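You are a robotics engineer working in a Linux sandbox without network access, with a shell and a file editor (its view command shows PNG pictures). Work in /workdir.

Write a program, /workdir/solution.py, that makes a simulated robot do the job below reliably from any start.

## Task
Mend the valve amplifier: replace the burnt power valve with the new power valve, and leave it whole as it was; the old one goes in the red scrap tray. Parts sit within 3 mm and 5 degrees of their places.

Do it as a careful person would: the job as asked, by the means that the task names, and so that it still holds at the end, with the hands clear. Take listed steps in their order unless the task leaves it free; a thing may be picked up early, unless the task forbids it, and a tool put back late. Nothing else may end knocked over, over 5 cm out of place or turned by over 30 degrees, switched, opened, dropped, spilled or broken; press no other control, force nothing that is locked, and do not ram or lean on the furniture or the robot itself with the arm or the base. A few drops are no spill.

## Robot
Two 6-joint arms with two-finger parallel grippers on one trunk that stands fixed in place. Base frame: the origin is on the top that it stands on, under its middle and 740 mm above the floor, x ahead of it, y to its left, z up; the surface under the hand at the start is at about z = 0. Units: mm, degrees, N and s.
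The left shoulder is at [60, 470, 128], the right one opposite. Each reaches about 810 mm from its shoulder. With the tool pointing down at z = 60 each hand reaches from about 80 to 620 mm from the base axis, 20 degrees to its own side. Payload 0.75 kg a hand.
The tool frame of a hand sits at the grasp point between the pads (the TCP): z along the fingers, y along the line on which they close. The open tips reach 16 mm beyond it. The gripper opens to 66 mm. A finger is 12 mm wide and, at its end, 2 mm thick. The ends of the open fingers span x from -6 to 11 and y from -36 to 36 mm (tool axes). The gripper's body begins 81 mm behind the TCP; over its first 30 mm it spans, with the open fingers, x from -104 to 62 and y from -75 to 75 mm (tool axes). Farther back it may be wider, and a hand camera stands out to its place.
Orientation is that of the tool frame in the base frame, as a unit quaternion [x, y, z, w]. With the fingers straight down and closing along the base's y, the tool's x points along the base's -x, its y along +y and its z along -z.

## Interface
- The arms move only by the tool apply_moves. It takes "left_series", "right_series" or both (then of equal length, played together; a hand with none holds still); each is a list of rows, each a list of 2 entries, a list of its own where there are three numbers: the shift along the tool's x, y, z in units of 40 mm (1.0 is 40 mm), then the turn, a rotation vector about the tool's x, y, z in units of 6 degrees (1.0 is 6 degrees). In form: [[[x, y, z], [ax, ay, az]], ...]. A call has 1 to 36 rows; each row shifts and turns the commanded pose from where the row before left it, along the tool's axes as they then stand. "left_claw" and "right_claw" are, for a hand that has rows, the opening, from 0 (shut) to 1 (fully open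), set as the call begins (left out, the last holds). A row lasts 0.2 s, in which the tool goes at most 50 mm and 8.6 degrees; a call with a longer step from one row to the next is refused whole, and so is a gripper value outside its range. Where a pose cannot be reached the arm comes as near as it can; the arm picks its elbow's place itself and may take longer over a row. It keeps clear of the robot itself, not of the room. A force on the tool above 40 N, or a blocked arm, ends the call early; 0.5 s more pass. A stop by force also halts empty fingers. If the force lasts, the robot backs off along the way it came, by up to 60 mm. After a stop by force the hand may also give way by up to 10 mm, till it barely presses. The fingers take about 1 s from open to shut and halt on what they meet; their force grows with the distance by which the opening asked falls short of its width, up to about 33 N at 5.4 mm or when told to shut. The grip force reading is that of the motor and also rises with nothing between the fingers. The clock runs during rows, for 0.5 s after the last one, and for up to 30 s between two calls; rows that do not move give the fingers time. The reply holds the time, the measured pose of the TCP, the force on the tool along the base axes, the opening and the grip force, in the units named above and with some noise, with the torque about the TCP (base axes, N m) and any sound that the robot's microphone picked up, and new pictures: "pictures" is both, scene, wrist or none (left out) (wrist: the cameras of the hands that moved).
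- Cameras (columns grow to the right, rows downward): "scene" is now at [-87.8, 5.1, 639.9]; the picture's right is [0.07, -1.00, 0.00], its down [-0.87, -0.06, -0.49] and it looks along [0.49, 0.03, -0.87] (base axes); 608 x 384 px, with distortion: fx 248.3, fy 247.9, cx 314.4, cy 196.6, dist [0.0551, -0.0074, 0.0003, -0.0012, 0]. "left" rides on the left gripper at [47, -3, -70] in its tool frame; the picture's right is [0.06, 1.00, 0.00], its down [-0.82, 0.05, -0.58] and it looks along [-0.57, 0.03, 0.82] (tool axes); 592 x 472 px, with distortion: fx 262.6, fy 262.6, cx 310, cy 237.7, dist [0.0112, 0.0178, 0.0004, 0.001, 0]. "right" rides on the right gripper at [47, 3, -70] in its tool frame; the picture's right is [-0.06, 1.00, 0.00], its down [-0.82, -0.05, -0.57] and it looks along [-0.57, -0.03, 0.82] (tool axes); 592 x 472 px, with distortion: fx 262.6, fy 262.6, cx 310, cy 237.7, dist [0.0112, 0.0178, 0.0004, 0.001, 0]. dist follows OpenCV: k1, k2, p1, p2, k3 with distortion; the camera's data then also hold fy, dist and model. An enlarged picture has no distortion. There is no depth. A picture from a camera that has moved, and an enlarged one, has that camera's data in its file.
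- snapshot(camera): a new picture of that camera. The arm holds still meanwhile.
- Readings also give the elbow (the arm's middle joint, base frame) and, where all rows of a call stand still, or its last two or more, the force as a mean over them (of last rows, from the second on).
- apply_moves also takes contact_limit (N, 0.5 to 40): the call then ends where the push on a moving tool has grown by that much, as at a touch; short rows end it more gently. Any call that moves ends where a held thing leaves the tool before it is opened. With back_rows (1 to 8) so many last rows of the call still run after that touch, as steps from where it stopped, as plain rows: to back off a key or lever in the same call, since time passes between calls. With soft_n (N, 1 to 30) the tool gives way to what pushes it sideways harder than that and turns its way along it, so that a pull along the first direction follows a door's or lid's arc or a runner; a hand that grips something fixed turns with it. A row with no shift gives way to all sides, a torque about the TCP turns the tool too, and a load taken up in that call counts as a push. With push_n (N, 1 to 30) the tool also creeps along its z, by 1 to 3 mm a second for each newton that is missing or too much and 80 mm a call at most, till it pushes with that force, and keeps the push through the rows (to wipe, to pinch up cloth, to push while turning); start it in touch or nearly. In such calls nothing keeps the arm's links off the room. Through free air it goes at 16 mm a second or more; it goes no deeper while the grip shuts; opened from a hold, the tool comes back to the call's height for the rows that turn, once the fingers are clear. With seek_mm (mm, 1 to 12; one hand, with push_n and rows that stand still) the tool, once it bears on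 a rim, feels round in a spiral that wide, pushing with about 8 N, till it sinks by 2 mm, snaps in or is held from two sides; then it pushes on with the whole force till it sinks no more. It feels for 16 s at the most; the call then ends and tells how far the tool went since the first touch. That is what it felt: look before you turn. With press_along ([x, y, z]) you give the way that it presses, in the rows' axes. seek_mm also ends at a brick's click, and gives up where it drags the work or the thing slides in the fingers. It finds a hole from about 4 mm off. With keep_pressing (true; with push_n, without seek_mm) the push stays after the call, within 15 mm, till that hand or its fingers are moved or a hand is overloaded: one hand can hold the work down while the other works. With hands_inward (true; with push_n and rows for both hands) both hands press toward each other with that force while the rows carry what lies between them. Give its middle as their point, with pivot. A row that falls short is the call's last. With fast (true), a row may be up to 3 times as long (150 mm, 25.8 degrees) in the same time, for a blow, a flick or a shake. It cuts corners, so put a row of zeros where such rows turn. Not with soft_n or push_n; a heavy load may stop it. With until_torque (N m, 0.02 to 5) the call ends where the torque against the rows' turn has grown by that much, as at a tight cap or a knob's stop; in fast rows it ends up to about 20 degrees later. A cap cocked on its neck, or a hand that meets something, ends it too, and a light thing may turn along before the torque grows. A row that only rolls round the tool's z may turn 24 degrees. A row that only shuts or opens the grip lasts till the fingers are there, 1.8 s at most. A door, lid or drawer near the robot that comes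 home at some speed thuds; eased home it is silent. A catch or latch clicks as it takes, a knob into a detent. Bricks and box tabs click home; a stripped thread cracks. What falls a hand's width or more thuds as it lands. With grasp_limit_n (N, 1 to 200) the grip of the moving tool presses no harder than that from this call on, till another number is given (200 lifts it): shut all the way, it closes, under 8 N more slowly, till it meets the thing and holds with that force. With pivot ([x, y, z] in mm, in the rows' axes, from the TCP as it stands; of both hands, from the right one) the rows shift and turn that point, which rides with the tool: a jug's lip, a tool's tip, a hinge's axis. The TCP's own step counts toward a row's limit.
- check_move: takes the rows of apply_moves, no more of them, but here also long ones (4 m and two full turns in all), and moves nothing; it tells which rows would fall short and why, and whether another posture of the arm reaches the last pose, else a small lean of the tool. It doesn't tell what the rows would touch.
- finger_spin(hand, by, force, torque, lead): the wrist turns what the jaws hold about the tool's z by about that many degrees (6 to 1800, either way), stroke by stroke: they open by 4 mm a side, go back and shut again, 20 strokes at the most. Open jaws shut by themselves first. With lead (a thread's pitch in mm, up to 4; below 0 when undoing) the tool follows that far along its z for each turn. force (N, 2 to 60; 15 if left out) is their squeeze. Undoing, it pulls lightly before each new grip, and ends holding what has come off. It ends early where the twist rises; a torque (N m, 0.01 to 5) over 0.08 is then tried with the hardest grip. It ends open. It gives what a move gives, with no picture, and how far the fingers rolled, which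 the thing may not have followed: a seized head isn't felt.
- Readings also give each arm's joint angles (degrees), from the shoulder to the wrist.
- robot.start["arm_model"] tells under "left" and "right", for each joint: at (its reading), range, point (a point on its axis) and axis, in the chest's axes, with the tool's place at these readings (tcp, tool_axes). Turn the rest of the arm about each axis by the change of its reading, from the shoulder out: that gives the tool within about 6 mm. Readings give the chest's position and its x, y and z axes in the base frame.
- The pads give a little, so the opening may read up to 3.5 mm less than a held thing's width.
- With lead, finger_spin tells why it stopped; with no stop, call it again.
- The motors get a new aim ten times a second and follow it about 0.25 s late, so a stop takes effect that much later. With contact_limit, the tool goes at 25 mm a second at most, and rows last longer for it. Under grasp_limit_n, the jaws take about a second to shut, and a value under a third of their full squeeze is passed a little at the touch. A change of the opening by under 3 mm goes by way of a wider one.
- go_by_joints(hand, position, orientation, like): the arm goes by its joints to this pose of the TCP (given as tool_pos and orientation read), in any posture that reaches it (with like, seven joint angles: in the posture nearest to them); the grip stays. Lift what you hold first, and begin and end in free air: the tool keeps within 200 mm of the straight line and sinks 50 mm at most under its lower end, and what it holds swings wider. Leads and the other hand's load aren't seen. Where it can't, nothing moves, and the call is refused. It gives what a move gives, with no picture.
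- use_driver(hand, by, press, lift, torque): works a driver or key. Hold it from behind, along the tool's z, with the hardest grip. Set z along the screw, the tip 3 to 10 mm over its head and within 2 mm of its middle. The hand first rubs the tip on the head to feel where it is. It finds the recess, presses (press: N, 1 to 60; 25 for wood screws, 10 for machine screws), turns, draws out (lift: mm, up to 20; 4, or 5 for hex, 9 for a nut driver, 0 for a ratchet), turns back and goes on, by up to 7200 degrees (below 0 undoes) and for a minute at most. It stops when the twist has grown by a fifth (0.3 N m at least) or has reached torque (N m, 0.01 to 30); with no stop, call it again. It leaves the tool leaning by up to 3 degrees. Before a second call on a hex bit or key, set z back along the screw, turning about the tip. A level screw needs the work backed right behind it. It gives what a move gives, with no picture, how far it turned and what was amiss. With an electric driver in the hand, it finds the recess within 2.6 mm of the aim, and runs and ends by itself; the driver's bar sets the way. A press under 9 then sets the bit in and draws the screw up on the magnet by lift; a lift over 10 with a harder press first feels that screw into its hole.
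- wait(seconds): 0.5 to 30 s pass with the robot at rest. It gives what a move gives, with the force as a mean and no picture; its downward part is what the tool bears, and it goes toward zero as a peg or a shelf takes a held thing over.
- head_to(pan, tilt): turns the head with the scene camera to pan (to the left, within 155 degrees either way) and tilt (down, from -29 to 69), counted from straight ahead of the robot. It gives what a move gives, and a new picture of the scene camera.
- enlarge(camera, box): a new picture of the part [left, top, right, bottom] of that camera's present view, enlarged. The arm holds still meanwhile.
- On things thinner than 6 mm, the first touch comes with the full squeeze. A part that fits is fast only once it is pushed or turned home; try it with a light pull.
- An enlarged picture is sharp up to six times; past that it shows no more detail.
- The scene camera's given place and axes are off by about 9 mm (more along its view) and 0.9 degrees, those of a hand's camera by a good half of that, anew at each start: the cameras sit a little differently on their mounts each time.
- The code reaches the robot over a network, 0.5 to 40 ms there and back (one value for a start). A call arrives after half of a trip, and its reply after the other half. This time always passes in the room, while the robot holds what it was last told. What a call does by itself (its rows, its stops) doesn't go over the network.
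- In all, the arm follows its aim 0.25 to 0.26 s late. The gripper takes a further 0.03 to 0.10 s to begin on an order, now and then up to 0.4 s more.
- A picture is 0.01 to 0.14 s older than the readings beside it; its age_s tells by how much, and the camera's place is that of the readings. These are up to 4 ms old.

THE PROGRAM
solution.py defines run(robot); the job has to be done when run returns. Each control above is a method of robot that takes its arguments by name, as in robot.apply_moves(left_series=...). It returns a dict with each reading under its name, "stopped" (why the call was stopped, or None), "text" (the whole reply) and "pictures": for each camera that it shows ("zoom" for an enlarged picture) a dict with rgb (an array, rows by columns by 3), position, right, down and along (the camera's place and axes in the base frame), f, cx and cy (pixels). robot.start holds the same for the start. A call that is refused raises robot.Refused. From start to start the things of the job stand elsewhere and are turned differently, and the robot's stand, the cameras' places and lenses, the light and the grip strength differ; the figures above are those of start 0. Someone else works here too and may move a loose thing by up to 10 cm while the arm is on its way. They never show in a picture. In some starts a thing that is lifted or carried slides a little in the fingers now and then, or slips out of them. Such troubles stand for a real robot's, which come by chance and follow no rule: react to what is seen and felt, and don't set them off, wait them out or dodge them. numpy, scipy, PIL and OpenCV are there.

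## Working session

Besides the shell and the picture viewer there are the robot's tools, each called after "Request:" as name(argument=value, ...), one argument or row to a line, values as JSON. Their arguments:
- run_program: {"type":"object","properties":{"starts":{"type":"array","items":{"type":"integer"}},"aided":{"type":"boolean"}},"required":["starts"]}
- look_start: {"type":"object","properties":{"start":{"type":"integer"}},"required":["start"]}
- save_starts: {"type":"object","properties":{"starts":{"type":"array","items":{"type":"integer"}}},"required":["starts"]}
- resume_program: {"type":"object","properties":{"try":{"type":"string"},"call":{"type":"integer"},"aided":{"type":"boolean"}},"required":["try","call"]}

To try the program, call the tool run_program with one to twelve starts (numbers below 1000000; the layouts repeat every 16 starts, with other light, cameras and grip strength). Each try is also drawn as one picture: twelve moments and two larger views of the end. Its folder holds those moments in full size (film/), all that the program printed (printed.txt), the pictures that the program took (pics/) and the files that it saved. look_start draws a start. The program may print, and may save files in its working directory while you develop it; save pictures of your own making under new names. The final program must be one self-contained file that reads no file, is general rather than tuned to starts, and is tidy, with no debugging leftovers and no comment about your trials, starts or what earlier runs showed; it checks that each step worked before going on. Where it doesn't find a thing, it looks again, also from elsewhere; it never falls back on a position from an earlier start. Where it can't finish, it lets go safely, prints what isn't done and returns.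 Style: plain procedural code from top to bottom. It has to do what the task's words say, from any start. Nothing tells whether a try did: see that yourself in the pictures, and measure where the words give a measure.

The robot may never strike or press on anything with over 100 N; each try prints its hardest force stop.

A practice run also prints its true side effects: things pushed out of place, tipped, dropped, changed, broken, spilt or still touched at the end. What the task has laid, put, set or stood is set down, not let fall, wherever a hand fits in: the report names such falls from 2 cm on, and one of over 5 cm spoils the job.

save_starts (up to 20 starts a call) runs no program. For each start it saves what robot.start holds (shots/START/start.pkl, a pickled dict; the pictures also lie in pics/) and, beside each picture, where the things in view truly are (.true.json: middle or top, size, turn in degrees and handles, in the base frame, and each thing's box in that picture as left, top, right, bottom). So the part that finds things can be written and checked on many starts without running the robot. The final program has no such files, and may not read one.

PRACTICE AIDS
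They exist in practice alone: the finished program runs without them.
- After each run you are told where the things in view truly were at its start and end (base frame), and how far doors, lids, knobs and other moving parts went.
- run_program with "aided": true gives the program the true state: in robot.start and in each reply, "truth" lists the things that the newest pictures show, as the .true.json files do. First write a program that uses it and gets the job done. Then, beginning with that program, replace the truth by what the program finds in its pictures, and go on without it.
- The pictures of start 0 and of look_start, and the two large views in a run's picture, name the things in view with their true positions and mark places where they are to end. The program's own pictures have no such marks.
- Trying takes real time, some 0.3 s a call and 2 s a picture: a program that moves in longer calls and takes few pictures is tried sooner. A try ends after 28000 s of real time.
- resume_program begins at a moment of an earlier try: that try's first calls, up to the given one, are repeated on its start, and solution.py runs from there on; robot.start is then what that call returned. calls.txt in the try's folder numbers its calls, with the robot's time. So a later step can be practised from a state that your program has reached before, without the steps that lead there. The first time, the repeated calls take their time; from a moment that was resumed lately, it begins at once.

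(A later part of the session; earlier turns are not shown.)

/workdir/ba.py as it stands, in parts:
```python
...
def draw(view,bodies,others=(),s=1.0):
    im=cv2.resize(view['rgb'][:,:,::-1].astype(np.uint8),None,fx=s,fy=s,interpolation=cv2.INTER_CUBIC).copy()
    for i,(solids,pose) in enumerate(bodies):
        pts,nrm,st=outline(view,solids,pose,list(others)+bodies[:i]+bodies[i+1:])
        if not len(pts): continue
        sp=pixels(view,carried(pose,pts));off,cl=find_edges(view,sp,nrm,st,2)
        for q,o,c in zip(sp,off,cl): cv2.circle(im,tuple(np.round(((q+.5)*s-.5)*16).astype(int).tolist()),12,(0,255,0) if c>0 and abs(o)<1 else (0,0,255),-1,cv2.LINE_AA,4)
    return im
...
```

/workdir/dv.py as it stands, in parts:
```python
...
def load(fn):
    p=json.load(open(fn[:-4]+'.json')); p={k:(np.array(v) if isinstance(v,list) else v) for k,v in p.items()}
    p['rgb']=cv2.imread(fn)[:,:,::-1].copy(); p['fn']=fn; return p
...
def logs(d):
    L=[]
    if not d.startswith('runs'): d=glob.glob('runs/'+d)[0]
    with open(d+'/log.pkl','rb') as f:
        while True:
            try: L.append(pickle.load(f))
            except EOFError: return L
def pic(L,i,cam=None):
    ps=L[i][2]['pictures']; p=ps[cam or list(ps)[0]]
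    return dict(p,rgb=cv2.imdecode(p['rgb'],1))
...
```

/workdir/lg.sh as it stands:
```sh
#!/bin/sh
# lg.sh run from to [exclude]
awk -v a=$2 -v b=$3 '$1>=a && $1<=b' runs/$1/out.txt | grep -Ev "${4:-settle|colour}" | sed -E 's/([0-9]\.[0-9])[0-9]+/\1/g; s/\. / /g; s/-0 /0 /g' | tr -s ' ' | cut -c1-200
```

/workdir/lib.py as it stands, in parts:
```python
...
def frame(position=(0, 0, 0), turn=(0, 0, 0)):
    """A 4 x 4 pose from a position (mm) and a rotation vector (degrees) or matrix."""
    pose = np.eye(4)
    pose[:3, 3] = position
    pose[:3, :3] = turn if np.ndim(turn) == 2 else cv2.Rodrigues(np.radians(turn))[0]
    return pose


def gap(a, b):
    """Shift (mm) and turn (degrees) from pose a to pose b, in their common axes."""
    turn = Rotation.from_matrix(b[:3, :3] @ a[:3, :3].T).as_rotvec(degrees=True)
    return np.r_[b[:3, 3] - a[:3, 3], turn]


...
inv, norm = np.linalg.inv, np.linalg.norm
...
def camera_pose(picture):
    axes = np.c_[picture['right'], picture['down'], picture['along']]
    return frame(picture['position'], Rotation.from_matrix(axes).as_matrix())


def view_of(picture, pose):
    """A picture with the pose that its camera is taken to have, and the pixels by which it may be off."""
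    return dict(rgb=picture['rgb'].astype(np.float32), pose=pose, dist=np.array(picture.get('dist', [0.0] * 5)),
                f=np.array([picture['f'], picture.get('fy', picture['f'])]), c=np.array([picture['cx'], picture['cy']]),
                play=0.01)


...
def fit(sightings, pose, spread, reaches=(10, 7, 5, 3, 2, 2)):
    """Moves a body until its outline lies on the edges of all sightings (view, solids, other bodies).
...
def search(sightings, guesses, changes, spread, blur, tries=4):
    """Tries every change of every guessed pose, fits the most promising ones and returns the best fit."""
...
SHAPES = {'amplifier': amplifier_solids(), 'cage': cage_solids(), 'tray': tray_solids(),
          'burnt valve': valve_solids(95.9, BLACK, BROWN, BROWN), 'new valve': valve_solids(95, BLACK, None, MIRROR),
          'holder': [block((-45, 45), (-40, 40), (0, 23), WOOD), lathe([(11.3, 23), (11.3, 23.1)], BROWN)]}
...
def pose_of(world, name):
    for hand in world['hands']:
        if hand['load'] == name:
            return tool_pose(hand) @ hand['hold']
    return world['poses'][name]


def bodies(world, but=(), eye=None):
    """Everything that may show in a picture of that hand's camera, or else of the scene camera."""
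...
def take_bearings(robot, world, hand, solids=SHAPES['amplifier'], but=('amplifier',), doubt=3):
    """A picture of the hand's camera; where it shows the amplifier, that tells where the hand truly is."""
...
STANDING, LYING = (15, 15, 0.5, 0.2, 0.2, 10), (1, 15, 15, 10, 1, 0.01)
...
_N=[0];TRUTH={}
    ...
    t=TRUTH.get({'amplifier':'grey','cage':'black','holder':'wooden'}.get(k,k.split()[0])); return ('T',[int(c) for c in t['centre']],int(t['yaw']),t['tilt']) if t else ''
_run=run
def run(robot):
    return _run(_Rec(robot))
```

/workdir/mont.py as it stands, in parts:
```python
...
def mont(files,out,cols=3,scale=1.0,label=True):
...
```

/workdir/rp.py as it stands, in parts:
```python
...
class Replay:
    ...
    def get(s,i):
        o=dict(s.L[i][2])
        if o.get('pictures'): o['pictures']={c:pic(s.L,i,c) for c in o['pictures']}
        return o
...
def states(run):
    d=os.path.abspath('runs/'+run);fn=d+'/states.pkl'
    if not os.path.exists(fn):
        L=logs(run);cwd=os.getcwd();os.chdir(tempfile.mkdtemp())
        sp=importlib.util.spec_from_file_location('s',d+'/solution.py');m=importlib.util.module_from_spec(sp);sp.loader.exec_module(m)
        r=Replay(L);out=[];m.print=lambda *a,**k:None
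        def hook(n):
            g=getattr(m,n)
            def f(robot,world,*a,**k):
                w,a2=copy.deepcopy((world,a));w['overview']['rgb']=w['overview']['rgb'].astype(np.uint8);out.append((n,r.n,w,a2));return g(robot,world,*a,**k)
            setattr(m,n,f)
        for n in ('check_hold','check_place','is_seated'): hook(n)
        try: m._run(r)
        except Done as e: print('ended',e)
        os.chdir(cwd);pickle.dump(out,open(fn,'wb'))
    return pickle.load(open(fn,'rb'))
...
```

Request:
run_program(
  starts=[0,1,3,4,5,6,9,11,12,10,13,15],
  aided=true,
)

```text
start 0: the program ran to its end; ended at 352 s after 158 calls; force stops 0; side effects: none; picture: runs/012_start0/film.png
truly, at the start (base frame, mm): grey valve amplifier middle [237.0, 24.0, 67.0], turned -70.0 degrees; red driver valve middle [174.0, 65.0, 90.0], turned -70.0 degrees; new power valve middle [211.0, -300.0, 46.0], turned 166.0 degrees; brown rectifier valve middle [216.0, -47.0, 94.0], turned -70.0 degrees; black valve cage middle [195.0, 9.0, 118.0], turned -70.0 degrees; burnt power valve middle [195.0, 9.0, 98.0], turned -70.0 degrees; red scrap tray top [210.0, 296.0, 4.0], turned -90.0 degrees; wooden valve holder middle [178.0, -212.0, 12.0], turned -97.0 degrees; red scrap tray middle [210.0, 296.0, 15.0], turned -90.0 degrees
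truly, at the end (base frame, mm): grey valve amplifier middle [237.0, 24.0, 67.0], turned -70.0 degrees; red driver valve middle [174.0, 65.0, 90.0], turned -70.0 degrees; new power valve middle [195.0, 9.0, 98.0], turned -70.0 degrees; brown rectifier valve middle [216.0, -47.0, 94.0], turned -70.0 degrees; black valve cage middle [195.0, 9.0, 118.0], turned -70.0 degrees; burnt power valve middle [217.0, 293.0, 19.0], turned -1.0 degrees; red scrap tray top [210.0, 296.0, 4.0], turned -90.0 degrees; red t-shirt middle [512.0, -373.0, 44.0], its own corners (two of the hem, then the upper outer ends) [[418.0, -380.0, 3.0], [522.0, -354.0, 2.0], [431.0, -501.0, 12.0], [443.0, -313.0, 1.0]], the middle of its top edge [622.0, -405.0, 5.0], 12% lying open; red scrap tray middle [210.0, 296.0, 15.0], turned -90.0 degrees; blue polishing cloth middle [472.0, 488.0, 1.0], its own corners [[344.0, 619.0, 2.0], [340.0, 370.0, 1.0], [592.0, 362.0, 1.0], [596.0, 612.0, 1.0]], 100% lying open; wooden valve holder middle [178.0, -212.0, 12.0], turned -97.0 degrees

start 1: the program ran to its end; ended at 326 s after 136 calls; force stops 0; side effects: none; picture: runs/012_start1/film.png
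truly, at the start (base frame, mm): grey valve amplifier middle [237.0, -30.0, 67.0], turned -71.0 degrees; red driver valve middle [175.0, 12.0, 90.0], turned -71.0 degrees; new power valve middle [49.0, -248.0, 46.0], turned -151.0 degrees; brown rectifier valve middle [214.0, -102.0, 94.0], turned -71.0 degrees; black valve cage middle [194.0, -45.0, 118.0], turned -71.0 degrees; burnt power valve middle [194.0, -45.0, 98.0], turned -71.0 degrees; red scrap tray top [129.0, 244.0, 4.0], turned -100.0 degrees; wooden valve holder middle [169.0, -290.0, 12.0], turned -62.0 degrees; red scrap tray middle [129.0, 244.0, 15.0], turned -100.0 degrees; red t-shirt middle [512.0, -423.0, 44.0], its own corners (two of the hem, then the upper outer ends) [[418.0, -430.0, 3.0], [522.0, -404.0, 2.0], [431.0, -551.0, 12.0], [443.0, -363.0, 1.0]], the middle of its top edge [622.0, -455.0, 5.0], 12% lying open
truly, at the end (base frame, mm): grey valve amplifier middle [237.0, -30.0, 67.0], turned -71.0 degrees; red driver valve middle [175.0, 12.0, 90.0], turned -71.0 degrees; new power valve middle [194.0, -45.0, 98.0], turned -72.0 degrees; brown rectifier valve middle [214.0, -102.0, 94.0], turned -71.0 degrees; black valve cage middle [194.0, -45.0, 118.0], turned -71.0 degrees; burnt power valve middle [125.0, 250.0, 19.0], turned -39.0 degrees; red scrap tray top [129.0, 244.0, 4.0], turned -100.0 degrees; red t-shirt middle [512.0, -423.0, 44.0], its own corners (two of the hem, then the upper outer ends) [[418.0, -430.0, 3.0], [522.0, -404.0, 2.0], [431.0, -551.0, 12.0], [443.0, -363.0, 1.0]], the middle of its top edge [622.0, -455.0, 5.0], 12% lying open; blue polishing cloth middle [472.0, 438.0, 1.0], its own corners [[344.0, 569.0, 2.0], [339.0, 320.0, 1.0], [592.0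, 312.0, 1.0], [596.0, 562.0, 1.0]], 100% lying open; wooden valve holder middle [169.0, -290.0, 12.0], turned -62.0 degrees; red scrap tray middle [129.0, 244.0, 15.0], turned -100.0 degrees

start 3: the program ran to its end; ended at 485 s after 185 calls; force stops 0; side effects: none; picture: runs/012_start3/film.png
truly, at the start (base frame, mm): grey valve amplifier middle [207.0, -16.0, 67.0], turned -81.0 degrees; red driver valve middle [153.0, 37.0, 90.0], turned -81.0 degrees; new power valve middle [257.0, -341.0, 46.0], turned -107.0 degrees; brown rectifier valve middle [171.0, -82.0, 94.0], turned -81.0 degrees; black valve cage middle [162.0, -23.0, 118.0], turned -81.0 degrees; burnt power valve middle [162.0, -23.0, 98.0], turned -81.0 degrees; red scrap tray top [166.0, 254.0, 4.0], turned -111.0 degrees; wooden valve holder middle [153.0, -258.0, 12.0], turned -90.0 degrees; red scrap tray middle [166.0, 254.0, 15.0], turned -111.0 degrees; red t-shirt middle [512.0, -423.0, 44.0], its own corners (two of the hem, then the upper outer ends) [[418.0, -430.0, 3.0], [522.0, -404.0, 2.0], [431.0, -551.0, 12.0], [443.0, -363.0, 1.0]], the middle of its top edge [622.0, -455.0, 5.0], 12% lying open; blue polishing cloth middle [472.0, 438.0, 1.0], its own corners [[344.0, 569.0, 2.0], [339.0, 320.0, 1.0], [592.0, 312.0, 1.0], [596.0, 562.0, 1.0]], 100% lying open
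truly, at the end (base frame, mm): grey valve amplifier middle [207.0, -16.0, 67.0], turned -81.0 degrees; red driver valve middle [153.0, 37.0, 90.0], turned -81.0 degrees; new power valve middle [257.0, -341.0, 46.0], turned -107.0 degrees; brown rectifier valve middle [171.0, -82.0, 94.0], turned -81.0 degrees; black valve cage middle [162.0, -23.0, 118.0], turned -81.0 degrees; burnt power valve middle [162.0, -23.0, 98.0], turned -81.0 degrees; red scrap tray top [166.0, 254.0, 4.0], turned -111.0 degrees; red t-shirt middle [512.0, -423.0, 44.0], its own corners (two of the hem, then the upper outer ends) [[418.0, -430.0, 3.0], [522.0, -404.0, 2.0], [431.0, -551.0, 12.0], [443.0, -363.0, 1.0]], the middle of its top edge [622.0, -455.0, 5.0], 12% lying open; blue polishing cloth middle [472.0, 438.0, 1.0], its own corners [[344.0, 569.0, 2.0], [339.0, 320.0, 1.0], [592.0, 312.0, 1.0], [596.0, 562.0, 1.0]], 100% lying open; red scrap tray middle [166.0, 254.0, 15.0], turned -111.0 degrees; wooden valve holder middle [153.0, -258.0, 12.0], turned -90.0 degrees
Trouble while trying to find the loose things: the tray is nowhere to be seen
Trouble while trying to find the loose things: the tray is nowhere to be seen
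Trouble while trying to find the loose things: the tray is nowhere to be seen
Not done: find the loose things, take the cage off, put the burnt valve in the tray, plug in the new valve, put the cage back

start 4: the program ran to its end; ended at 362 s after 158 calls; force stops 0; side effects: none; picture: runs/012_start4/film.png
truly, at the start (base frame, mm): grey valve amplifier middle [208.0, -29.0, 67.0], turned -79.0 degrees; red driver valve middle [152.0, 21.0, 90.0], turned -79.0 degrees; new power valve middle [15.0, -295.0, 46.0], turned -86.0 degrees; brown rectifier valve middle [175.0, -97.0, 94.0], turned -79.0 degrees; black valve cage middle [164.0, -38.0, 118.0], turned -79.0 degrees; burnt power valve middle [164.0, -38.0, 98.0], turned -79.0 degrees; red scrap tray top [161.0, 247.0, 4.0], turned -60.0 degrees; wooden valve holder middle [185.0, -280.0, 12.0], turned -75.0 degrees; red scrap tray middle [161.0, 247.0, 15.0], turned -60.0 degrees; red t-shirt middle [512.0, -423.0, 44.0], its own corners (two of the hem, then the upper outer ends) [[418.0, -430.0, 3.0], [522.0, -404.0, 2.0], [431.0, -551.0, 12.0], [443.0, -363.0, 1.0]], the middle of its top edge [622.0, -455.0, 5.0], 12% lying open
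truly, at the end (base frame, mm): grey valve amplifier middle [208.0, -29.0, 67.0], turned -79.0 degrees; red driver valve middle [152.0, 21.0, 90.0], turned -79.0 degrees; new power valve middle [164.0, -38.0, 98.0], turned -79.0 degrees; brown rectifier valve middle [175.0, -97.0, 94.0], turned -79.0 degrees; black valve cage middle [164.0, -38.0, 118.0], turned -79.0 degrees; burnt power valve middle [168.0, 255.0, 19.0], turned 60.0 degrees; red scrap tray top [161.0, 247.0, 4.0], turned -60.0 degrees; red t-shirt middle [512.0, -423.0, 44.0], its own corners (two of the hem, then the upper outer ends) [[418.0, -430.0, 3.0], [522.0, -404.0, 2.0], [431.0, -551.0, 12.0], [443.0, -363.0, 1.0]], the middle of its top edge [622.0, -455.0, 5.0], 12% lying open; blue polishing cloth middle [472.0, 438.0, 1.0], its own corners [[344.0, 569.0, 2.0], [339.0, 320.0, 1.0], [592.0, 312.0, 1.0], [596.0, 562.0, 1.0]], 100% lying open; wooden valve holder middle [185.0, -280.0, 12.0], turned -75.0 degrees; red scrap tray middle [161.0, 247.0, 15.0], turned -60.0 degrees

start 5: the program ran to its end; ended at 385 s after 176 calls; force stops 0; side effects: none; picture: runs/012_start5/film.png
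truly, at the start (base frame, mm): grey valve amplifier middle [166.0, -5.0, 67.0], turned -91.0 degrees; red driver valve middle [122.0, 55.0, 90.0], turned -91.0 degrees; new power valve middle [201.0, -281.0, 46.0], turned -38.0 degrees; brown rectifier valve middle [120.0, -65.0, 94.0], turned -91.0 degrees; black valve cage middle [121.0, -5.0, 118.0], turned -91.0 degrees; burnt power valve middle [121.0, -5.0, 98.0], turned -91.0 degrees; red scrap tray top [83.0, 259.0, 4.0], turned -102.0 degrees; wooden valve holder middle [108.0, -268.0, 12.0], turned -118.0 degrees; red scrap tray middle [83.0, 259.0, 15.0], turned -102.0 degrees; red t-shirt middle [512.0, -423.0, 44.0], its own corners (two of the hem, then the upper outer ends) [[418.0, -430.0, 3.0], [522.0, -404.0, 2.0], [431.0, -551.0, 12.0], [443.0, -363.0, 1.0]], the middle of its top edge [622.0, -455.0, 5.0], 12% lying open; blue polishing cloth middle [472.0, 438.0, 1.0], its own corners [[344.0, 569.0, 2.0], [339.0, 320.0, 1.0], [592.0, 312.0, 1.0], [596.0, 562.0, 1.0]], 100% lying open
truly, at the end (base frame, mm): grey valve amplifier middle [166.0, -5.0, 67.0], turned -91.0 degrees; red driver valve middle [122.0, 55.0, 90.0], turned -91.0 degrees; new power valve middle [121.0, -5.0, 98.0], turned -91.0 degrees; brown rectifier valve middle [120.0, -65.0, 94.0], turned -91.0 degrees; black valve cage middle [121.0, -5.0, 118.0], turned -91.0 degrees; burnt power valve middle [91.0, 255.0, 19.0], turned 142.0 degrees; red scrap tray top [83.0, 259.0, 4.0], turned -102.0 degrees; red t-shirt middle [512.0, -423.0, 44.0], its own corners (two of the hem, then the upper outer ends) [[418.0, -430.0, 3.0], [522.0, -404.0, 2.0], [431.0, -551.0, 12.0], [443.0, -363.0, 1.0]], the middle of its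 top edge [622.0, -455.0, 5.0], 12% lying open; blue polishing cloth middle [472.0, 438.0, 1.0], its own corners [[344.0, 569.0, 2.0], [339.0, 320.0, 1.0], [592.0, 312.0, 1.0], [596.0, 562.0, 1.0]], 100% lying open; wooden valve holder middle [108.0, -268.0, 12.0], turned -118.0 degrees; red scrap tray middle [83.0, 259.0, 15.0], turned -102.0 degrees

start 6: the program ran to its end; ended at 374 s after 169 calls; force stops 0; side effects: none; picture: runs/012_start6/film.png
truly, at the start (base frame, mm): grey valve amplifier middle [206.0, -16.0, 67.0], turned -96.0 degrees; red driver valve middle [168.0, 49.0, 90.0], turned -96.0 degrees; new power valve middle [35.0, -203.0, 46.0], turned 125.0 degrees; brown rectifier valve middle [155.0, -71.0, 94.0], turned -96.0 degrees; black valve cage middle [161.0, -11.0, 118.0], turned -96.0 degrees; burnt power valve middle [161.0, -11.0, 98.0], turned -96.0 degrees; red scrap tray top [121.0, 245.0, 4.0], turned -96.0 degrees; red scrap tray middle [121.0, 245.0, 15.0], turned -96.0 degrees; wooden valve holder middle [127.0, -269.0, 12.0], turned -76.0 degrees; red t-shirt middle [512.0, -423.0, 44.0], its own corners (two of the hem, then the upper outer ends) [[418.0, -430.0, 3.0], [522.0, -404.0, 2.0], [431.0, -551.0, 12.0], [443.0, -363.0, 1.0]], the middle of its top edge [622.0, -455.0, 5.0], 12% lying open; blue polishing cloth middle [472.0, 438.0, 1.0], its own corners [[344.0, 569.0, 2.0], [339.0, 320.0, 1.0], [592.0, 312.0, 1.0], [596.0, 562.0, 1.0]], 100% lying open
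truly, at the end (base frame, mm): grey valve amplifier middle [206.0, -16.0, 67.0], turned -96.0 degrees; red driver valve middle [168.0, 49.0, 90.0], turned -96.0 degrees; new power valve middle [161.0, -11.0, 98.0], turned -97.0 degrees; brown rectifier valve middle [155.0, -71.0, 94.0], turned -96.0 degrees; black valve cage middle [161.0, -11.0, 118.0], turned -97.0 degrees; burnt power valve middle [122.0, 245.0, 20.0], turned 154.0 degrees; red scrap tray top [121.0, 245.0, 4.0], turned -96.0 degrees; red t-shirt middle [512.0, -423.0, 44.0], its own corners (two of the hem, then the upper outer ends) [[418.0, -430.0, 3.0], [522.0, -404.0, 2.0], [431.0, -551.0, 12.0], [443.0, -363.0, 1.0]], the middle of its top edge [622.0, -455.0, 5.0], 12% lying open; blue polishing cloth middle [472.0, 438.0, 1.0], its own corners [[344.0, 569.0, 2.0], [339.0, 320.0, 1.0], [592.0, 312.0, 1.0], [596.0, 562.0, 1.0]], 100% lying open; wooden valve holder middle [127.0, -269.0, 12.0], turned -76.0 degrees; red scrap tray middle [121.0, 245.0, 15.0], turned -96.0 degrees

start 9: the program ran to its end; ended at 347 s after 153 calls; force stops 0; side effects: none; picture: runs/012_start9/film.png
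truly, at the start (base frame, mm): grey valve amplifier middle [236.0, -8.0, 67.0], turned -86.0 degrees; red driver valve middle [187.0, 49.0, 90.0], turned -86.0 degrees; new power valve middle [285.0, -231.0, 46.0], turned -45.0 degrees; brown rectifier valve middle [196.0, -71.0, 94.0], turned -86.0 degrees; black valve cage middle [191.0, -11.0, 118.0], turned -86.0 degrees; burnt power valve middle [191.0, -11.0, 98.0], turned -86.0 degrees; red scrap tray top [65.0, 282.0, 4.0], turned -108.0 degrees; red t-shirt middle [512.0, -422.0, 44.0], its own corners (two of the hem, then the upper outer ends) [[418.0, -430.0, 3.0], [522.0, -404.0, 2.0], [431.0, -551.0, 12.0], [443.0, -363.0, 1.0]], the middle of its top edge [622.0, -454.0, 5.0], 12% lying open; red scrap tray middle [65.0, 282.0, 15.0], turned -108.0 degrees
truly, at the end (base frame, mm): grey valve amplifier middle [236.0, -8.0, 67.0], turned -86.0 degrees; red driver valve middle [187.0, 49.0, 90.0], turned -86.0 degrees; new power valve middle [191.0, -11.0, 98.0], turned -86.0 degrees; brown rectifier valve middle [196.0, -71.0, 94.0], turned -86.0 degrees; black valve cage middle [191.0, -11.0, 118.0], turned -86.0 degrees; burnt power valve middle [61.0, 282.0, 20.0], turned 60.0 degrees; red scrap tray top [65.0, 282.0, 4.0], turned -108.0 degrees; red t-shirt middle [512.0, -422.0, 44.0], its own corners (two of the hem, then the upper outer ends) [[418.0, -430.0, 3.0], [522.0, -404.0, 2.0], [431.0, -551.0, 12.0], [443.0, -363.0, 1.0]], the middle of its top edge [622.0, -454.0, 5.0], 12% lying open; blue polishing cloth middle [472.0, 438.0, 1.0], its own corners [[344.0, 569.0, 2.0], [339.0, 320.0, 1.0], [592.0, 313.0, 1.0], [596.0, 562.0, 1.0]], 100% lying open; wooden valve holder middle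 [85.0, -275.0, 12.0], turned -90.0 degrees; red scrap tray middle [65.0, 282.0, 15.0], turned -108.0 degrees

start 11: the program ran to its end; ended at 364 s after 162 calls; force stops 0; side effects: none; picture: runs/012_start11/film.png
truly, at the start (base frame, mm): grey valve amplifier middle [281.0, -34.0, 67.0], turned -122.0 degrees; red driver valve middle [275.0, 40.0, 90.0], turned -122.0 degrees; new power valve middle [239.0, -337.0, 46.0], turned -36.0 degrees; brown rectifier valve middle [211.0, -61.0, 94.0], turned -122.0 degrees; black valve cage middle [243.0, -11.0, 118.0], turned -122.0 degrees; burnt power valve middle [243.0, -11.0, 98.0], turned -122.0 degrees; red scrap tray top [67.0, 283.0, 4.0], turned -72.0 degrees; red t-shirt middle [512.0, -422.0, 44.0], its own corners (two of the hem, then the upper outer ends) [[418.0, -430.0, 3.0], [522.0, -404.0, 2.0], [431.0, -551.0, 12.0], [443.0, -363.0, 1.0]], the middle of its top edge [622.0, -454.0, 5.0], 12% lying open; wooden valve holder middle [89.0, -273.0, 12.0], turned -89.0 degrees; red scrap tray middle [67.0, 283.0, 15.0], turned -72.0 degrees
truly, at the end (base frame, mm): grey valve amplifier middle [281.0, -34.0, 67.0], turned -122.0 degrees; red driver valve middle [275.0, 40.0, 90.0], turned -122.0 degrees; new power valve middle [243.0, -11.0, 98.0], turned -123.0 degrees; brown rectifier valve middle [211.0, -61.0, 94.0], turned -122.0 degrees; black valve cage middle [243.0, -11.0, 118.0], turned -122.0 degrees; burnt power valve middle [59.0, 275.0, 19.0], turned 54.0 degrees; red scrap tray top [67.0, 283.0, 4.0], turned -72.0 degrees; red t-shirt middle [512.0, -422.0, 44.0], its own corners (two of the hem, then the upper outer ends) [[418.0, -430.0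, 3.0], [522.0, -404.0, 2.0], [431.0, -551.0, 12.0], [443.0, -363.0, 1.0]], the middle of its top edge [622.0, -454.0, 5.0], 12% lying open; blue polishing cloth middle [472.0, 438.0, 1.0], its own corners [[344.0, 569.0, 2.0], [339.0, 320.0, 1.0], [592.0, 313.0, 1.0], [596.0, 562.0, 1.0]], 100% lying open; wooden valve holder middle [89.0, -273.0, 12.0], turned -89.0 degrees; red scrap tray middle [67.0, 283.0, 15.0], turned -72.0 degrees

start 12: the program ran to its end; ended at 350 s after 152 calls; force stops 0; side effects: none; picture: runs/012_start12/film.png
truly, at the start (base frame, mm): grey valve amplifier middle [255.0, 8.0, 67.0], turned -90.0 degrees; red driver valve middle [210.0, 68.0, 90.0], turned -90.0 degrees; new power valve middle [97.0, -190.0, 46.0], turned -144.0 degrees; brown rectifier valve middle [210.0, -52.0, 94.0], turned -90.0 degrees; black valve cage middle [210.0, 8.0, 118.0], turned -90.0 degrees; burnt power valve middle [210.0, 8.0, 98.0], turned -90.0 degrees; red scrap tray top [71.0, 244.0, 4.0], turned -72.0 degrees; wooden valve holder middle [166.0, -301.0, 12.0], turned -66.0 degrees; red scrap tray middle [71.0, 244.0, 15.0], turned -72.0 degrees; red t-shirt middle [512.0, -423.0, 44.0], its own corners (two of the hem, then the upper outer ends) [[418.0, -430.0, 3.0], [522.0, -404.0, 2.0], [431.0, -551.0, 12.0], [443.0, -363.0, 1.0]], the middle of its top edge [622.0, -455.0, 5.0], 12% lying open; blue polishing cloth middle [472.0, 438.0, 1.0], its own corners [[344.0, 569.0, 2.0], [339.0, 320.0, 1.0], [592.0, 312.0, 1.0], [596.0, 562.0, 1.0]], 100% lying open
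truly, at the end (base frame, mm): grey valve amplifier middle [255.0, 8.0, 67.0], turned -90.0 degrees; red driver valve middle [210.0, 68.0, 90.0], turned -90.0 degrees; new power valve middle [210.0, 8.0, 98.0], turned -90.0 degrees; brown rectifier valve middle [210.0, -52.0, 94.0], turned -90.0 degrees; black valve cage middle [210.0, 8.0, 118.0], turned -90.0 degrees; burnt power valve middle [75.0, 248.0, 19.0], turned -130.0 degrees; red scrap tray top [71.0, 244.0, 4.0], turned -72.0 degrees; red t-shirt middle [512.0, -423.0, 44.0], its own corners (two of the hem, then the upper outer ends) [[418.0, -430.0, 3.0], [522.0, -404.0, 2.0], [431.0, -551.0, 12.0], [443.0, -363.0, 1.0]], the middle of its top edge [622.0, -455.0, 5.0], 12% lying open; blue polishing cloth middle [472.0, 438.0, 1.0], its own corners [[344.0, 569.0, 2.0], [339.0, 320.0, 1.0], [592.0, 312.0, 1.0], [596.0, 562.0, 1.0]], 100% lying open; wooden valve holder middle [166.0, -301.0, 12.0], turned -66.0 degrees; red scrap tray middle [71.0, 244.0, 15.0], turned -72.0 degrees

start 10: the program ran to its end; ended at 342 s after 154 calls; force stops 0; side effects: none; picture: runs/012_start10/film.png
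truly, at the start (base frame, mm): grey valve amplifier middle [255.0, -69.0, 67.0], turned -167.0 degrees; red driver valve middle [303.0, -12.0, 90.0], turned -167.0 degrees; new power valve middle [194.0, -315.0, 46.0], turned -157.0 degrees; brown rectifier valve middle [186.0, -39.0, 94.0], turned -167.0 degrees; black valve cage middle [245.0, -26.0, 118.0], turned -167.0 degrees; burnt power valve middle [245.0, -26.0, 98.0], turned -167.0 degrees; red scrap tray top [127.0, 244.0, 4.0], turned -101.0 degrees; wooden valve holder middle [116.0, -278.0, 12.0], turned -84.0 degrees; red scrap tray middle [127.0, 244.0, 15.0], turned -101.0 degrees; red t-shirt middle [512.0, -423.0, 44.0], its own corners (two of the hem, then the upper outer ends) [[418.0, -430.0, 3.0], [522.0, -404.0, 2.0], [431.0, -551.0, 12.0], [443.0, -363.0, 1.0]], the middle of its top edge [622.0, -455.0, 5.0], 12% lying open
truly, at the end (base frame, mm): grey valve amplifier middle [255.0, -69.0, 67.0], turned -167.0 degrees; red driver valve middle [303.0, -12.0, 90.0], turned -167.0 degrees; new power valve middle [245.0, -26.0, 98.0], turned -166.0 degrees; brown rectifier valve middle [186.0, -39.0, 94.0], turned -167.0 degrees; black valve cage middle [245.0, -26.0, 118.0], turned -167.0 degrees; burnt power valve middle [117.0, 249.0, 19.0], turned -40.0 degrees; red scrap tray top [127.0, 243.0, 4.0], turned -101.0 degrees; red t-shirt middle [512.0, -423.0, 44.0], its own corners (two of the hem, then the upper outer ends) [[418.0, -430.0, 3.0], [522.0, -404.0, 2.0], [431.0, -551.0, 12.0], [443.0, -363.0, 1.0]], the middle of its top edge [622.0, -455.0, 5.0], 12% lying open; blue polishing cloth middle [472.0, 438.0, 1.0], its own corners [[344.0, 569.0, 2.0], [339.0, 320.0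, 1.0], [592.0, 312.0, 1.0], [596.0, 562.0, 1.0]], 100% lying open; wooden valve holder middle [116.0, -278.0, 12.0], turned -84.0 degrees; red scrap tray middle [127.0, 243.0, 15.0], turned -101.0 degrees

start 13: the program ran to its end; ended at 443 s after 200 calls; force stops 0; side effects: none; picture: runs/012_start13/film.png
truly, at the start (base frame, mm): grey valve amplifier middle [273.0, -19.0, 67.0], turned -112.0 degrees; red driver valve middle [255.0, 54.0, 90.0], turned -112.0 degrees; new power valve middle [33.0, -83.0, 46.0], turned -165.0 degrees; brown rectifier valve middle [209.0, -57.0, 94.0], turned -112.0 degrees; black valve cage middle [232.0, -2.0, 118.0], turned -112.0 degrees; burnt power valve middle [232.0, -2.0, 98.0], turned -112.0 degrees; red scrap tray top [167.0, 257.0, 4.0], turned -90.0 degrees; red t-shirt middle [512.0, -422.0, 44.0], its own corners (two of the hem, then the upper outer ends) [[418.0, -430.0, 3.0], [522.0, -404.0, 2.0], [431.0, -551.0, 12.0], [443.0, -363.0, 1.0]], the middle of its top edge [622.0, -454.0, 5.0], 12% lying open; red scrap tray middle [167.0, 257.0, 15.0], turned -90.0 degrees; wooden valve holder middle [159.0, -289.0, 12.0], turned -81.0 degrees
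truly, at the end (base frame, mm): grey valve amplifier middle [273.0, -19.0, 67.0], turned -112.0 degrees; red driver valve middle [255.0, 54.0, 90.0], turned -112.0 degrees; new power valve middle [232.0, -2.0, 98.0], turned -113.0 degrees; brown rectifier valve middle [209.0, -57.0, 94.0], turned -112.0 degrees; black valve cage middle [232.0, -2.0, 118.0], turned -113.0 degrees; burnt power valve middle [159.0, 258.0, 20.0], turned -40.0 degrees; red scrap tray top [171.0, 256.0, 4.0], turned -92.0 degrees; red t-shirt middle [512.0, -422.0, 44.0], its own corners (two of the hem, then the upper outer ends) [[418.0, -430.0, 3.0], [522.0, -404.0, 2.0], [431.0, -551.0, 12.0], [443.0, -363.0, 1.0]], the middle of its top edge [622.0, -454.0, 5.0], 12% lying open; blue polishing cloth middle [472.0, 438.0, 1.0], its own corners [[344.0, 569.0, 2.0], [339.0, 320.0, 1.0], [592.0, 313.0, 1.0], [596.0, 562.0, 1.0]], 100% lying open; wooden valve holder middle [159.0, -289.0, 12.0], turned -81.0 degrees; red scrap tray middle [171.0, 256.0, 15.0], turned -92.0 degrees

start 15: the program ran to its end; ended at 350 s after 151 calls; force stops 0; side effects: none; picture: runs/012_start15/film.png
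truly, at the start (base frame, mm): grey valve amplifier middle [277.0, -22.0, 67.0], turned -120.0 degrees; red driver valve middle [267.0, 53.0, 90.0], turned -120.0 degrees; new power valve middle [240.0, -234.0, 46.0], turned -11.0 degrees; brown rectifier valve middle [208.0, -51.0, 94.0], turned -120.0 degrees; black valve cage middle [237.0, 1.0, 118.0], turned -120.0 degrees; burnt power valve middle [237.0, 1.0, 98.0], turned -120.0 degrees; red scrap tray top [133.0, 259.0, 4.0], turned -92.0 degrees; red scrap tray middle [133.0, 259.0, 15.0], turned -92.0 degrees; wooden valve holder middle [126.0, -267.0, 12.0], turned -84.0 degrees
truly, at the end (base frame, mm): grey valve amplifier middle [276.0, -22.0, 67.0], turned -120.0 degrees; red driver valve middle [267.0, 53.0, 90.0], turned -120.0 degrees; new power valve middle [237.0, 1.0, 98.0], turned -120.0 degrees; brown rectifier valve middle [208.0, -51.0, 94.0], turned -120.0 degrees; black valve cage middle [237.0, 1.0, 118.0], turned -120.0 degrees; burnt power valve middle [130.0, 258.0, 19.0], turned 158.0 degrees; red scrap tray top [133.0, 259.0, 4.0], turned -92.0 degrees; red t-shirt middle [512.0, -423.0, 44.0], its own corners (two of the hem, then the upper outer ends) [[418.0, -430.0, 3.0], [522.0, -404.0, 2.0], [431.0, -551.0, 12.0], [443.0, -363.0, 1.0]], the middle of its top edge [622.0, -455.0, 5.0], 12% lying open; blue polishing cloth middle [472.0, 438.0, 1.0], its own corners [[344.0, 569.0, 2.0], [339.0, 320.0, 1.0], [592.0, 312.0, 1.0], [596.0, 562.0, 1.0]], 100% lying open; wooden valve holder middle [126.0, -267.0, 12.0], turned -84.0 degrees; red scrap tray middle [133.0, 259.0, 15.0], turned -92.0 degrees
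```

```bash
cd /workdir && sh lg.sh 012_start3 12 42 'settle|travel|fix' | head -24; echo; sh lg.sh 012_start13 60 110 'settle|fix|colour|spot' | grep -A16 'burnt valve in'
cat > sm.py <<'E'
import glob,re,sys,numpy as np
num=lambda s:[float(x) for x in re.findall(r'-?\d+\.?\d*(?:e-?\d+)?',s)]
for d in sorted(glob.glob('runs/'+sys.argv[1]),key=lambda d:num(d)):
    ls=open(d+'/out.txt').read().split('\n'); o=[]
    def br(l,k=0): return num(re.findall(r'\[([^\]]*)\]',l)[k])
    g=lambda key:[l for l in ls if re.match(r'\d+ '+key,l)]
    mn=lambda v:'%.2f'%min(v) if v else '-'
    o.append('mnt '+mn([np.mean(br(l)) for l in g('mount')])); o.append('amp '+mn([br(l)[0] for l in g('amp')]))
    for n in ('tray','holder','new valve','burnt valve','cage'): o.append(n[:2]+' '+','.join('%d'%(100*br(l)[0]) for l in g('close '+n)[:6]))
    o.append('chk '+mn([br(l)[0] for l in g('check')])); o.append('hold '+mn([sum(br(l)) for l in g('hold')])+'x%d'%len(g('hold')))
    o.append('slide %.0f/%.0f'%(max([np.linalg.norm(br(l,1)[:3]) for l in g('hold')]+[0]),max([np.linalg.norm(br(l,1)[3:]) for l in g('hold')]+[0])))
    o.append('seat '+mn([br(l)[0] for l in g('seated')])+' %.1f'%max([np.linalg.norm(br(l,1)[:3]) for l in g('seated')]+[0]))
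    o.append('set5 %d/%d'%(len(g('settle 4')),len(g('settle')))); o.append('snap %d'%sum('snap' in l for l in ls))
    odd=[l[:90] for l in ls if ('!' in l and not re.search(r"None \['heard: (snap|pop)'\]",l)) or 'TROUBLE' in l]
    print(d[5:].replace('_start','_'),'|'.join(o).replace('0.','.'),*odd[:int(sys.argv[2]) if len(sys.argv)>2 else 4])
E
python3 sm.py '012*' 2
```

```text
12 amp [0.9] [209.6 -11.3 -12.3 0.0 0.3 -81.4] [205.6 -11.3 0 0 0 -81.4] ('T', [207, -16, 67], -81, 0)
12 ===== check the arms 6.0
19 [-0.3 -0.2 -0.0 2.1 1.5 0.2 7.8 7.3 0.3 1.2 0.1 -0.1 -0.1 0.1 -0.0]
26 [-1.1 -0.2 -0.2 3.3 -0.1 1.3 -3.4 0.0 0.5 1.1 -0.0 -0.1 0.0 -0.1 0.0]
26 ===== find the loose things 11.6
27 spot tray [0.9] [167.6 260.0 -0.0]
28 close tray [0.5] [166.3 258.0 -0.0] ('T', [166, 254, 15], -111, 0)
29 spot tray [0.3] [ 183.3 -235.0 0 ]
30 spot tray [0.8] [166.8 258.5 -0.0]
31 close tray [0.5] [166.3 258.0 -0.0] ('T', [166, 254, 15], -111, 0)
32 spot tray [0.] [247 24 0.]
33 spot tray [0.3] [ 65.1 -436.3 0 ]
34 spot tray [0.3] [182.6 298.5 -0.0]
35 spot tray [0.3] [-115.4 -208.6 0 ]
36 spot tray [0.2] [-112.1 236.1 0 ]
37 spot tray [0.3] [-129.7 -89.6 0 ]
38 spot tray [0.2] [ 59.7 -436.3 0 ]
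39 spot tray [0.0] [-87.2 322.7 0 ]
40 spot tray [0.0] [ 462.2 -307.2 0 ]
41 spot tray [0.2] [390.1 244.5 0 ]
42 spot tray [0.] [258 78 0.]

66 ===== put the burnt valve in the tray 46.3
67 travel right [ 330 -400 290.] [ 17 -14 94 -1 99 20.] [0 0 0] [-1.9 -0.4 4.8]
68 seated burnt valve [0.9] [-0.0 -0.0 -0.1 -0.0 0.1 0 ] ('T', [232, -2, 98], -112, 0)
68 choose left 12 [0]
70 travel left [232.9 -3.9 176.9 ] [ 57 12 94 40 55 107.] [0 0 0] [-1.6 -0.1 -0.2]
71 check burnt valve [1.] [-0.2 0.2 0.6 -0.0 -0.0 0 ] ('T', [232, -2, 98], -112, 0)
75 check burnt valve [1.] [ 0.0 0.1 0.5 -0.0 0.0 0 ] ('T', [232, -2, 98], -112, 0)
78 width 27.2 ('T', [232, -2, 98], -112, 0)
79 ! apply_moves None ['heard: pop']
82 travel left [175.5 266.5 95.6] [ 28 -21 146 41 62 -115.] [4 2 0] [-0.0 2.2 1.0]
84 close tray [0.8] [164.0 247.0 0.0] ('T', [167, 257, 15], -90, 0)
86 hold burnt valve [0.5 0.8] [19.8 1.5 9.2 -1.0 16.2 -0.6] [148.1 219.1 52.1] 59.3 ('T', [165, 258, 82], 82, 75)
87 travel left [175.2 265.9 97.0] [ 17 -12 148 54 71 -135.] [0 0 0] [-1.4 1.5 -2.1]
88 lower 10 [-2.6 1.2 8.5 0.3 0.8 -0.0] -3.6
89 lower -4 [-3.4 1.8 -6.2 0.4 0.8 -0.3] -5.8
90 lower -8 [-2.7 1.4 -9.8 0.3 0.4 -0.2] -5.2
91 lower -12 [ -1.7 2.1 -13.2 0.1 0.5 -0.1] -4.1
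012_0 mnt .88|amp .98|tr 74,70,77|ho 100|ne 96,96|bu 85|ca 100|chk .90|hold 1.46x6|slide 3/2|seat .98 .9|set5 0/10|snap 2
012_1 mnt .75|amp .97|tr 73,68,75|ho 100|ne 94,94|bu 37,68|ca 100|chk .95|hold 1.44x6|slide 2/1|seat .80 .6|set5 0/10|snap 2
012_3 mnt .96|amp .98|tr 57,56,53,53,40,56|ho |ne |bu |ca |chk -|hold -x0|slide 0/0|seat - .0|set5 0/0|snap 0 75 TROUBLE the tray is nowhere to be seen 130 TROUBLE the tray is nowhere to be seen
012_4 mnt .95|amp .99|tr 60,73,60|ho 100|ne 95,95|bu 78|ca 100|chk .93|hold 1.39x6|slide 1/1|seat .95 1.4|set5 1/10|snap 2
012_5 mnt .96|amp .98|tr 88,87,89|ho 100|ne 96,98|bu 39,78|ca 99|chk .68|hold 1.52x7|slide 3/1|seat .92 1.6|set5 6/11|snap 2
012_6 mnt .97|amp .97|tr 78,75,76|ho 100|ne 96,98|bu 45,75|ca 99|chk .92|hold 1.51x6|slide 10/6|seat .95 .4|set5 6/10|snap 2
012_9 mnt 1.00|amp .97|tr 73,91,73|ho 100|ne 93,91|bu 80|ca 100|chk .92|hold 1.26x6|slide 9/3|seat .90 1.5|set5 3/10|snap 2
012_10 mnt .98|amp .99|tr 78,74,79|ho 100|ne 98,98|bu 43,74|ca 100|chk .77|hold 1.53x8|slide 3/1|seat .75 .4|set5 1/12|snap 2
012_11 mnt .74|amp .99|tr 89,90,89|ho 100|ne 49,98,98|bu 85|ca 95|chk .88|hold 1.65x6|slide 7/5|seat .94 1.0|set5 1/10|snap 2
012_12 mnt .99|amp .98|tr 79,82,81|ho 99|ne 92,89|bu 22,72|ca 100|chk .90|hold 1.59x8|slide 9/7|seat .88 .7|set5 2/12|snap 2
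012_13 mnt .82|amp .99|tr 86,84,86|ho 100|ne 38,92,93|bu 34,71|ca 99|chk .72|hold 1.42x7|slide 22/16|seat .84 .8|set5 3/11|snap 2
012_15 mnt .90|amp .99|tr 83,81,83|ho 100|ne 98,98|bu 76|ca 99|chk .54|hold 1.55x6|slide 7/4|seat .92 .4|set5 0/10|snap 2
```

```bash
cd /workdir && python3 - <<'E'
s=open('rec.py').read()
s=s.replace('''_run=run
''','''def _hook(n):
    g=globals()[n]
    def f(robot,world,*a,**k):
        w=dict(world,overview=dict(world['overview'],rgb=np.broadcast_to(np.uint8(0),(384,608,0))),**{'bare places':world.get('bare places',[])[:30]})
        with open('states.log','ab') as o: _pk.dump((n,_N[0],w,a),o)
        return g(robot,world,*a,**k)
    globals()[n]=f
for _n in ('check_hold','check_place','is_seated','find'): _hook(_n)
_run=run
''')
open('rec.py','w').write(s)
s=open('rp.py').read()
s=s.replace('''    if not os.path.exists(fn):
''','''    if os.path.exists(d+'/states.log'):
        out=[]
        with open(d+'/states.log','rb') as f:
            while True:
                try: out.append(pickle.load(f))
                except EOFError: return out
    if not os.path.exists(fn):
''')
open('rp.py','w').write(s)
E
cat > t5.py <<'E'
from rp import *
import lib; from lib import *
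import ba,re
from ba import draw
for n in ('outline','find_edges','pixels'): setattr(ba,n,getattr(lib,n))
ims=[]
L=logs('012_start3'); w=pickle.load(open('runs/012_start3/world26.pkl','rb'))
p=pic(L,28); v=view_of(p,camera_pose(p)@w['head fault'])
pose,m,_=fit([(v,SHAPES['tray'],bodies(w))],frame((166.3,258,0),(0,0,-111)),STANDING); print(m)
ims.append(draw(v,[(SHAPES['tray'],pose)],bodies(w),1.4))
pose,m,_=fit([(v,SHAPES['tray'],bodies(w))],pose,(15,15,10,2,2,10)); print(m,gap(frame(),pose))
ims.append(draw(v,[(SHAPES['tray'],pose)],bodies(w),1.4))
run='012_start13'; L=logs(run)
lib.note=lambda *a: print(*a)
for n,i,w,a in states(run):
    if n=='check_hold' and i+2==86:
        hand=a[0]; name=hand['load']; r=Replay(L,i)
        near = (take_bearings(r, w, hand), SHAPES[name], bodies(w, [name], hand))
        p=pic(L,i+2); far=view_of(p,camera_pose(p)@w['head fault'])
        p0=pose_of(w,name)
        ims+= [draw(near[0],[(SHAPES[name],p0)],near[2],1.2),draw(far,[(SHAPES[name],p0)],bodies(w,[name]),1.4)]
mont(ims,'v/m.png',2,0.9)
E
python3 t5.py
```

```text
[0.57]
[0.8] [ 169.02  260.29   -4.91    0.32    0.57 -111.12]
fix [0.68] [-1.44  1.28 -2.4  -0.92  0.02 -0.14] [8.34 3.4 ]
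```

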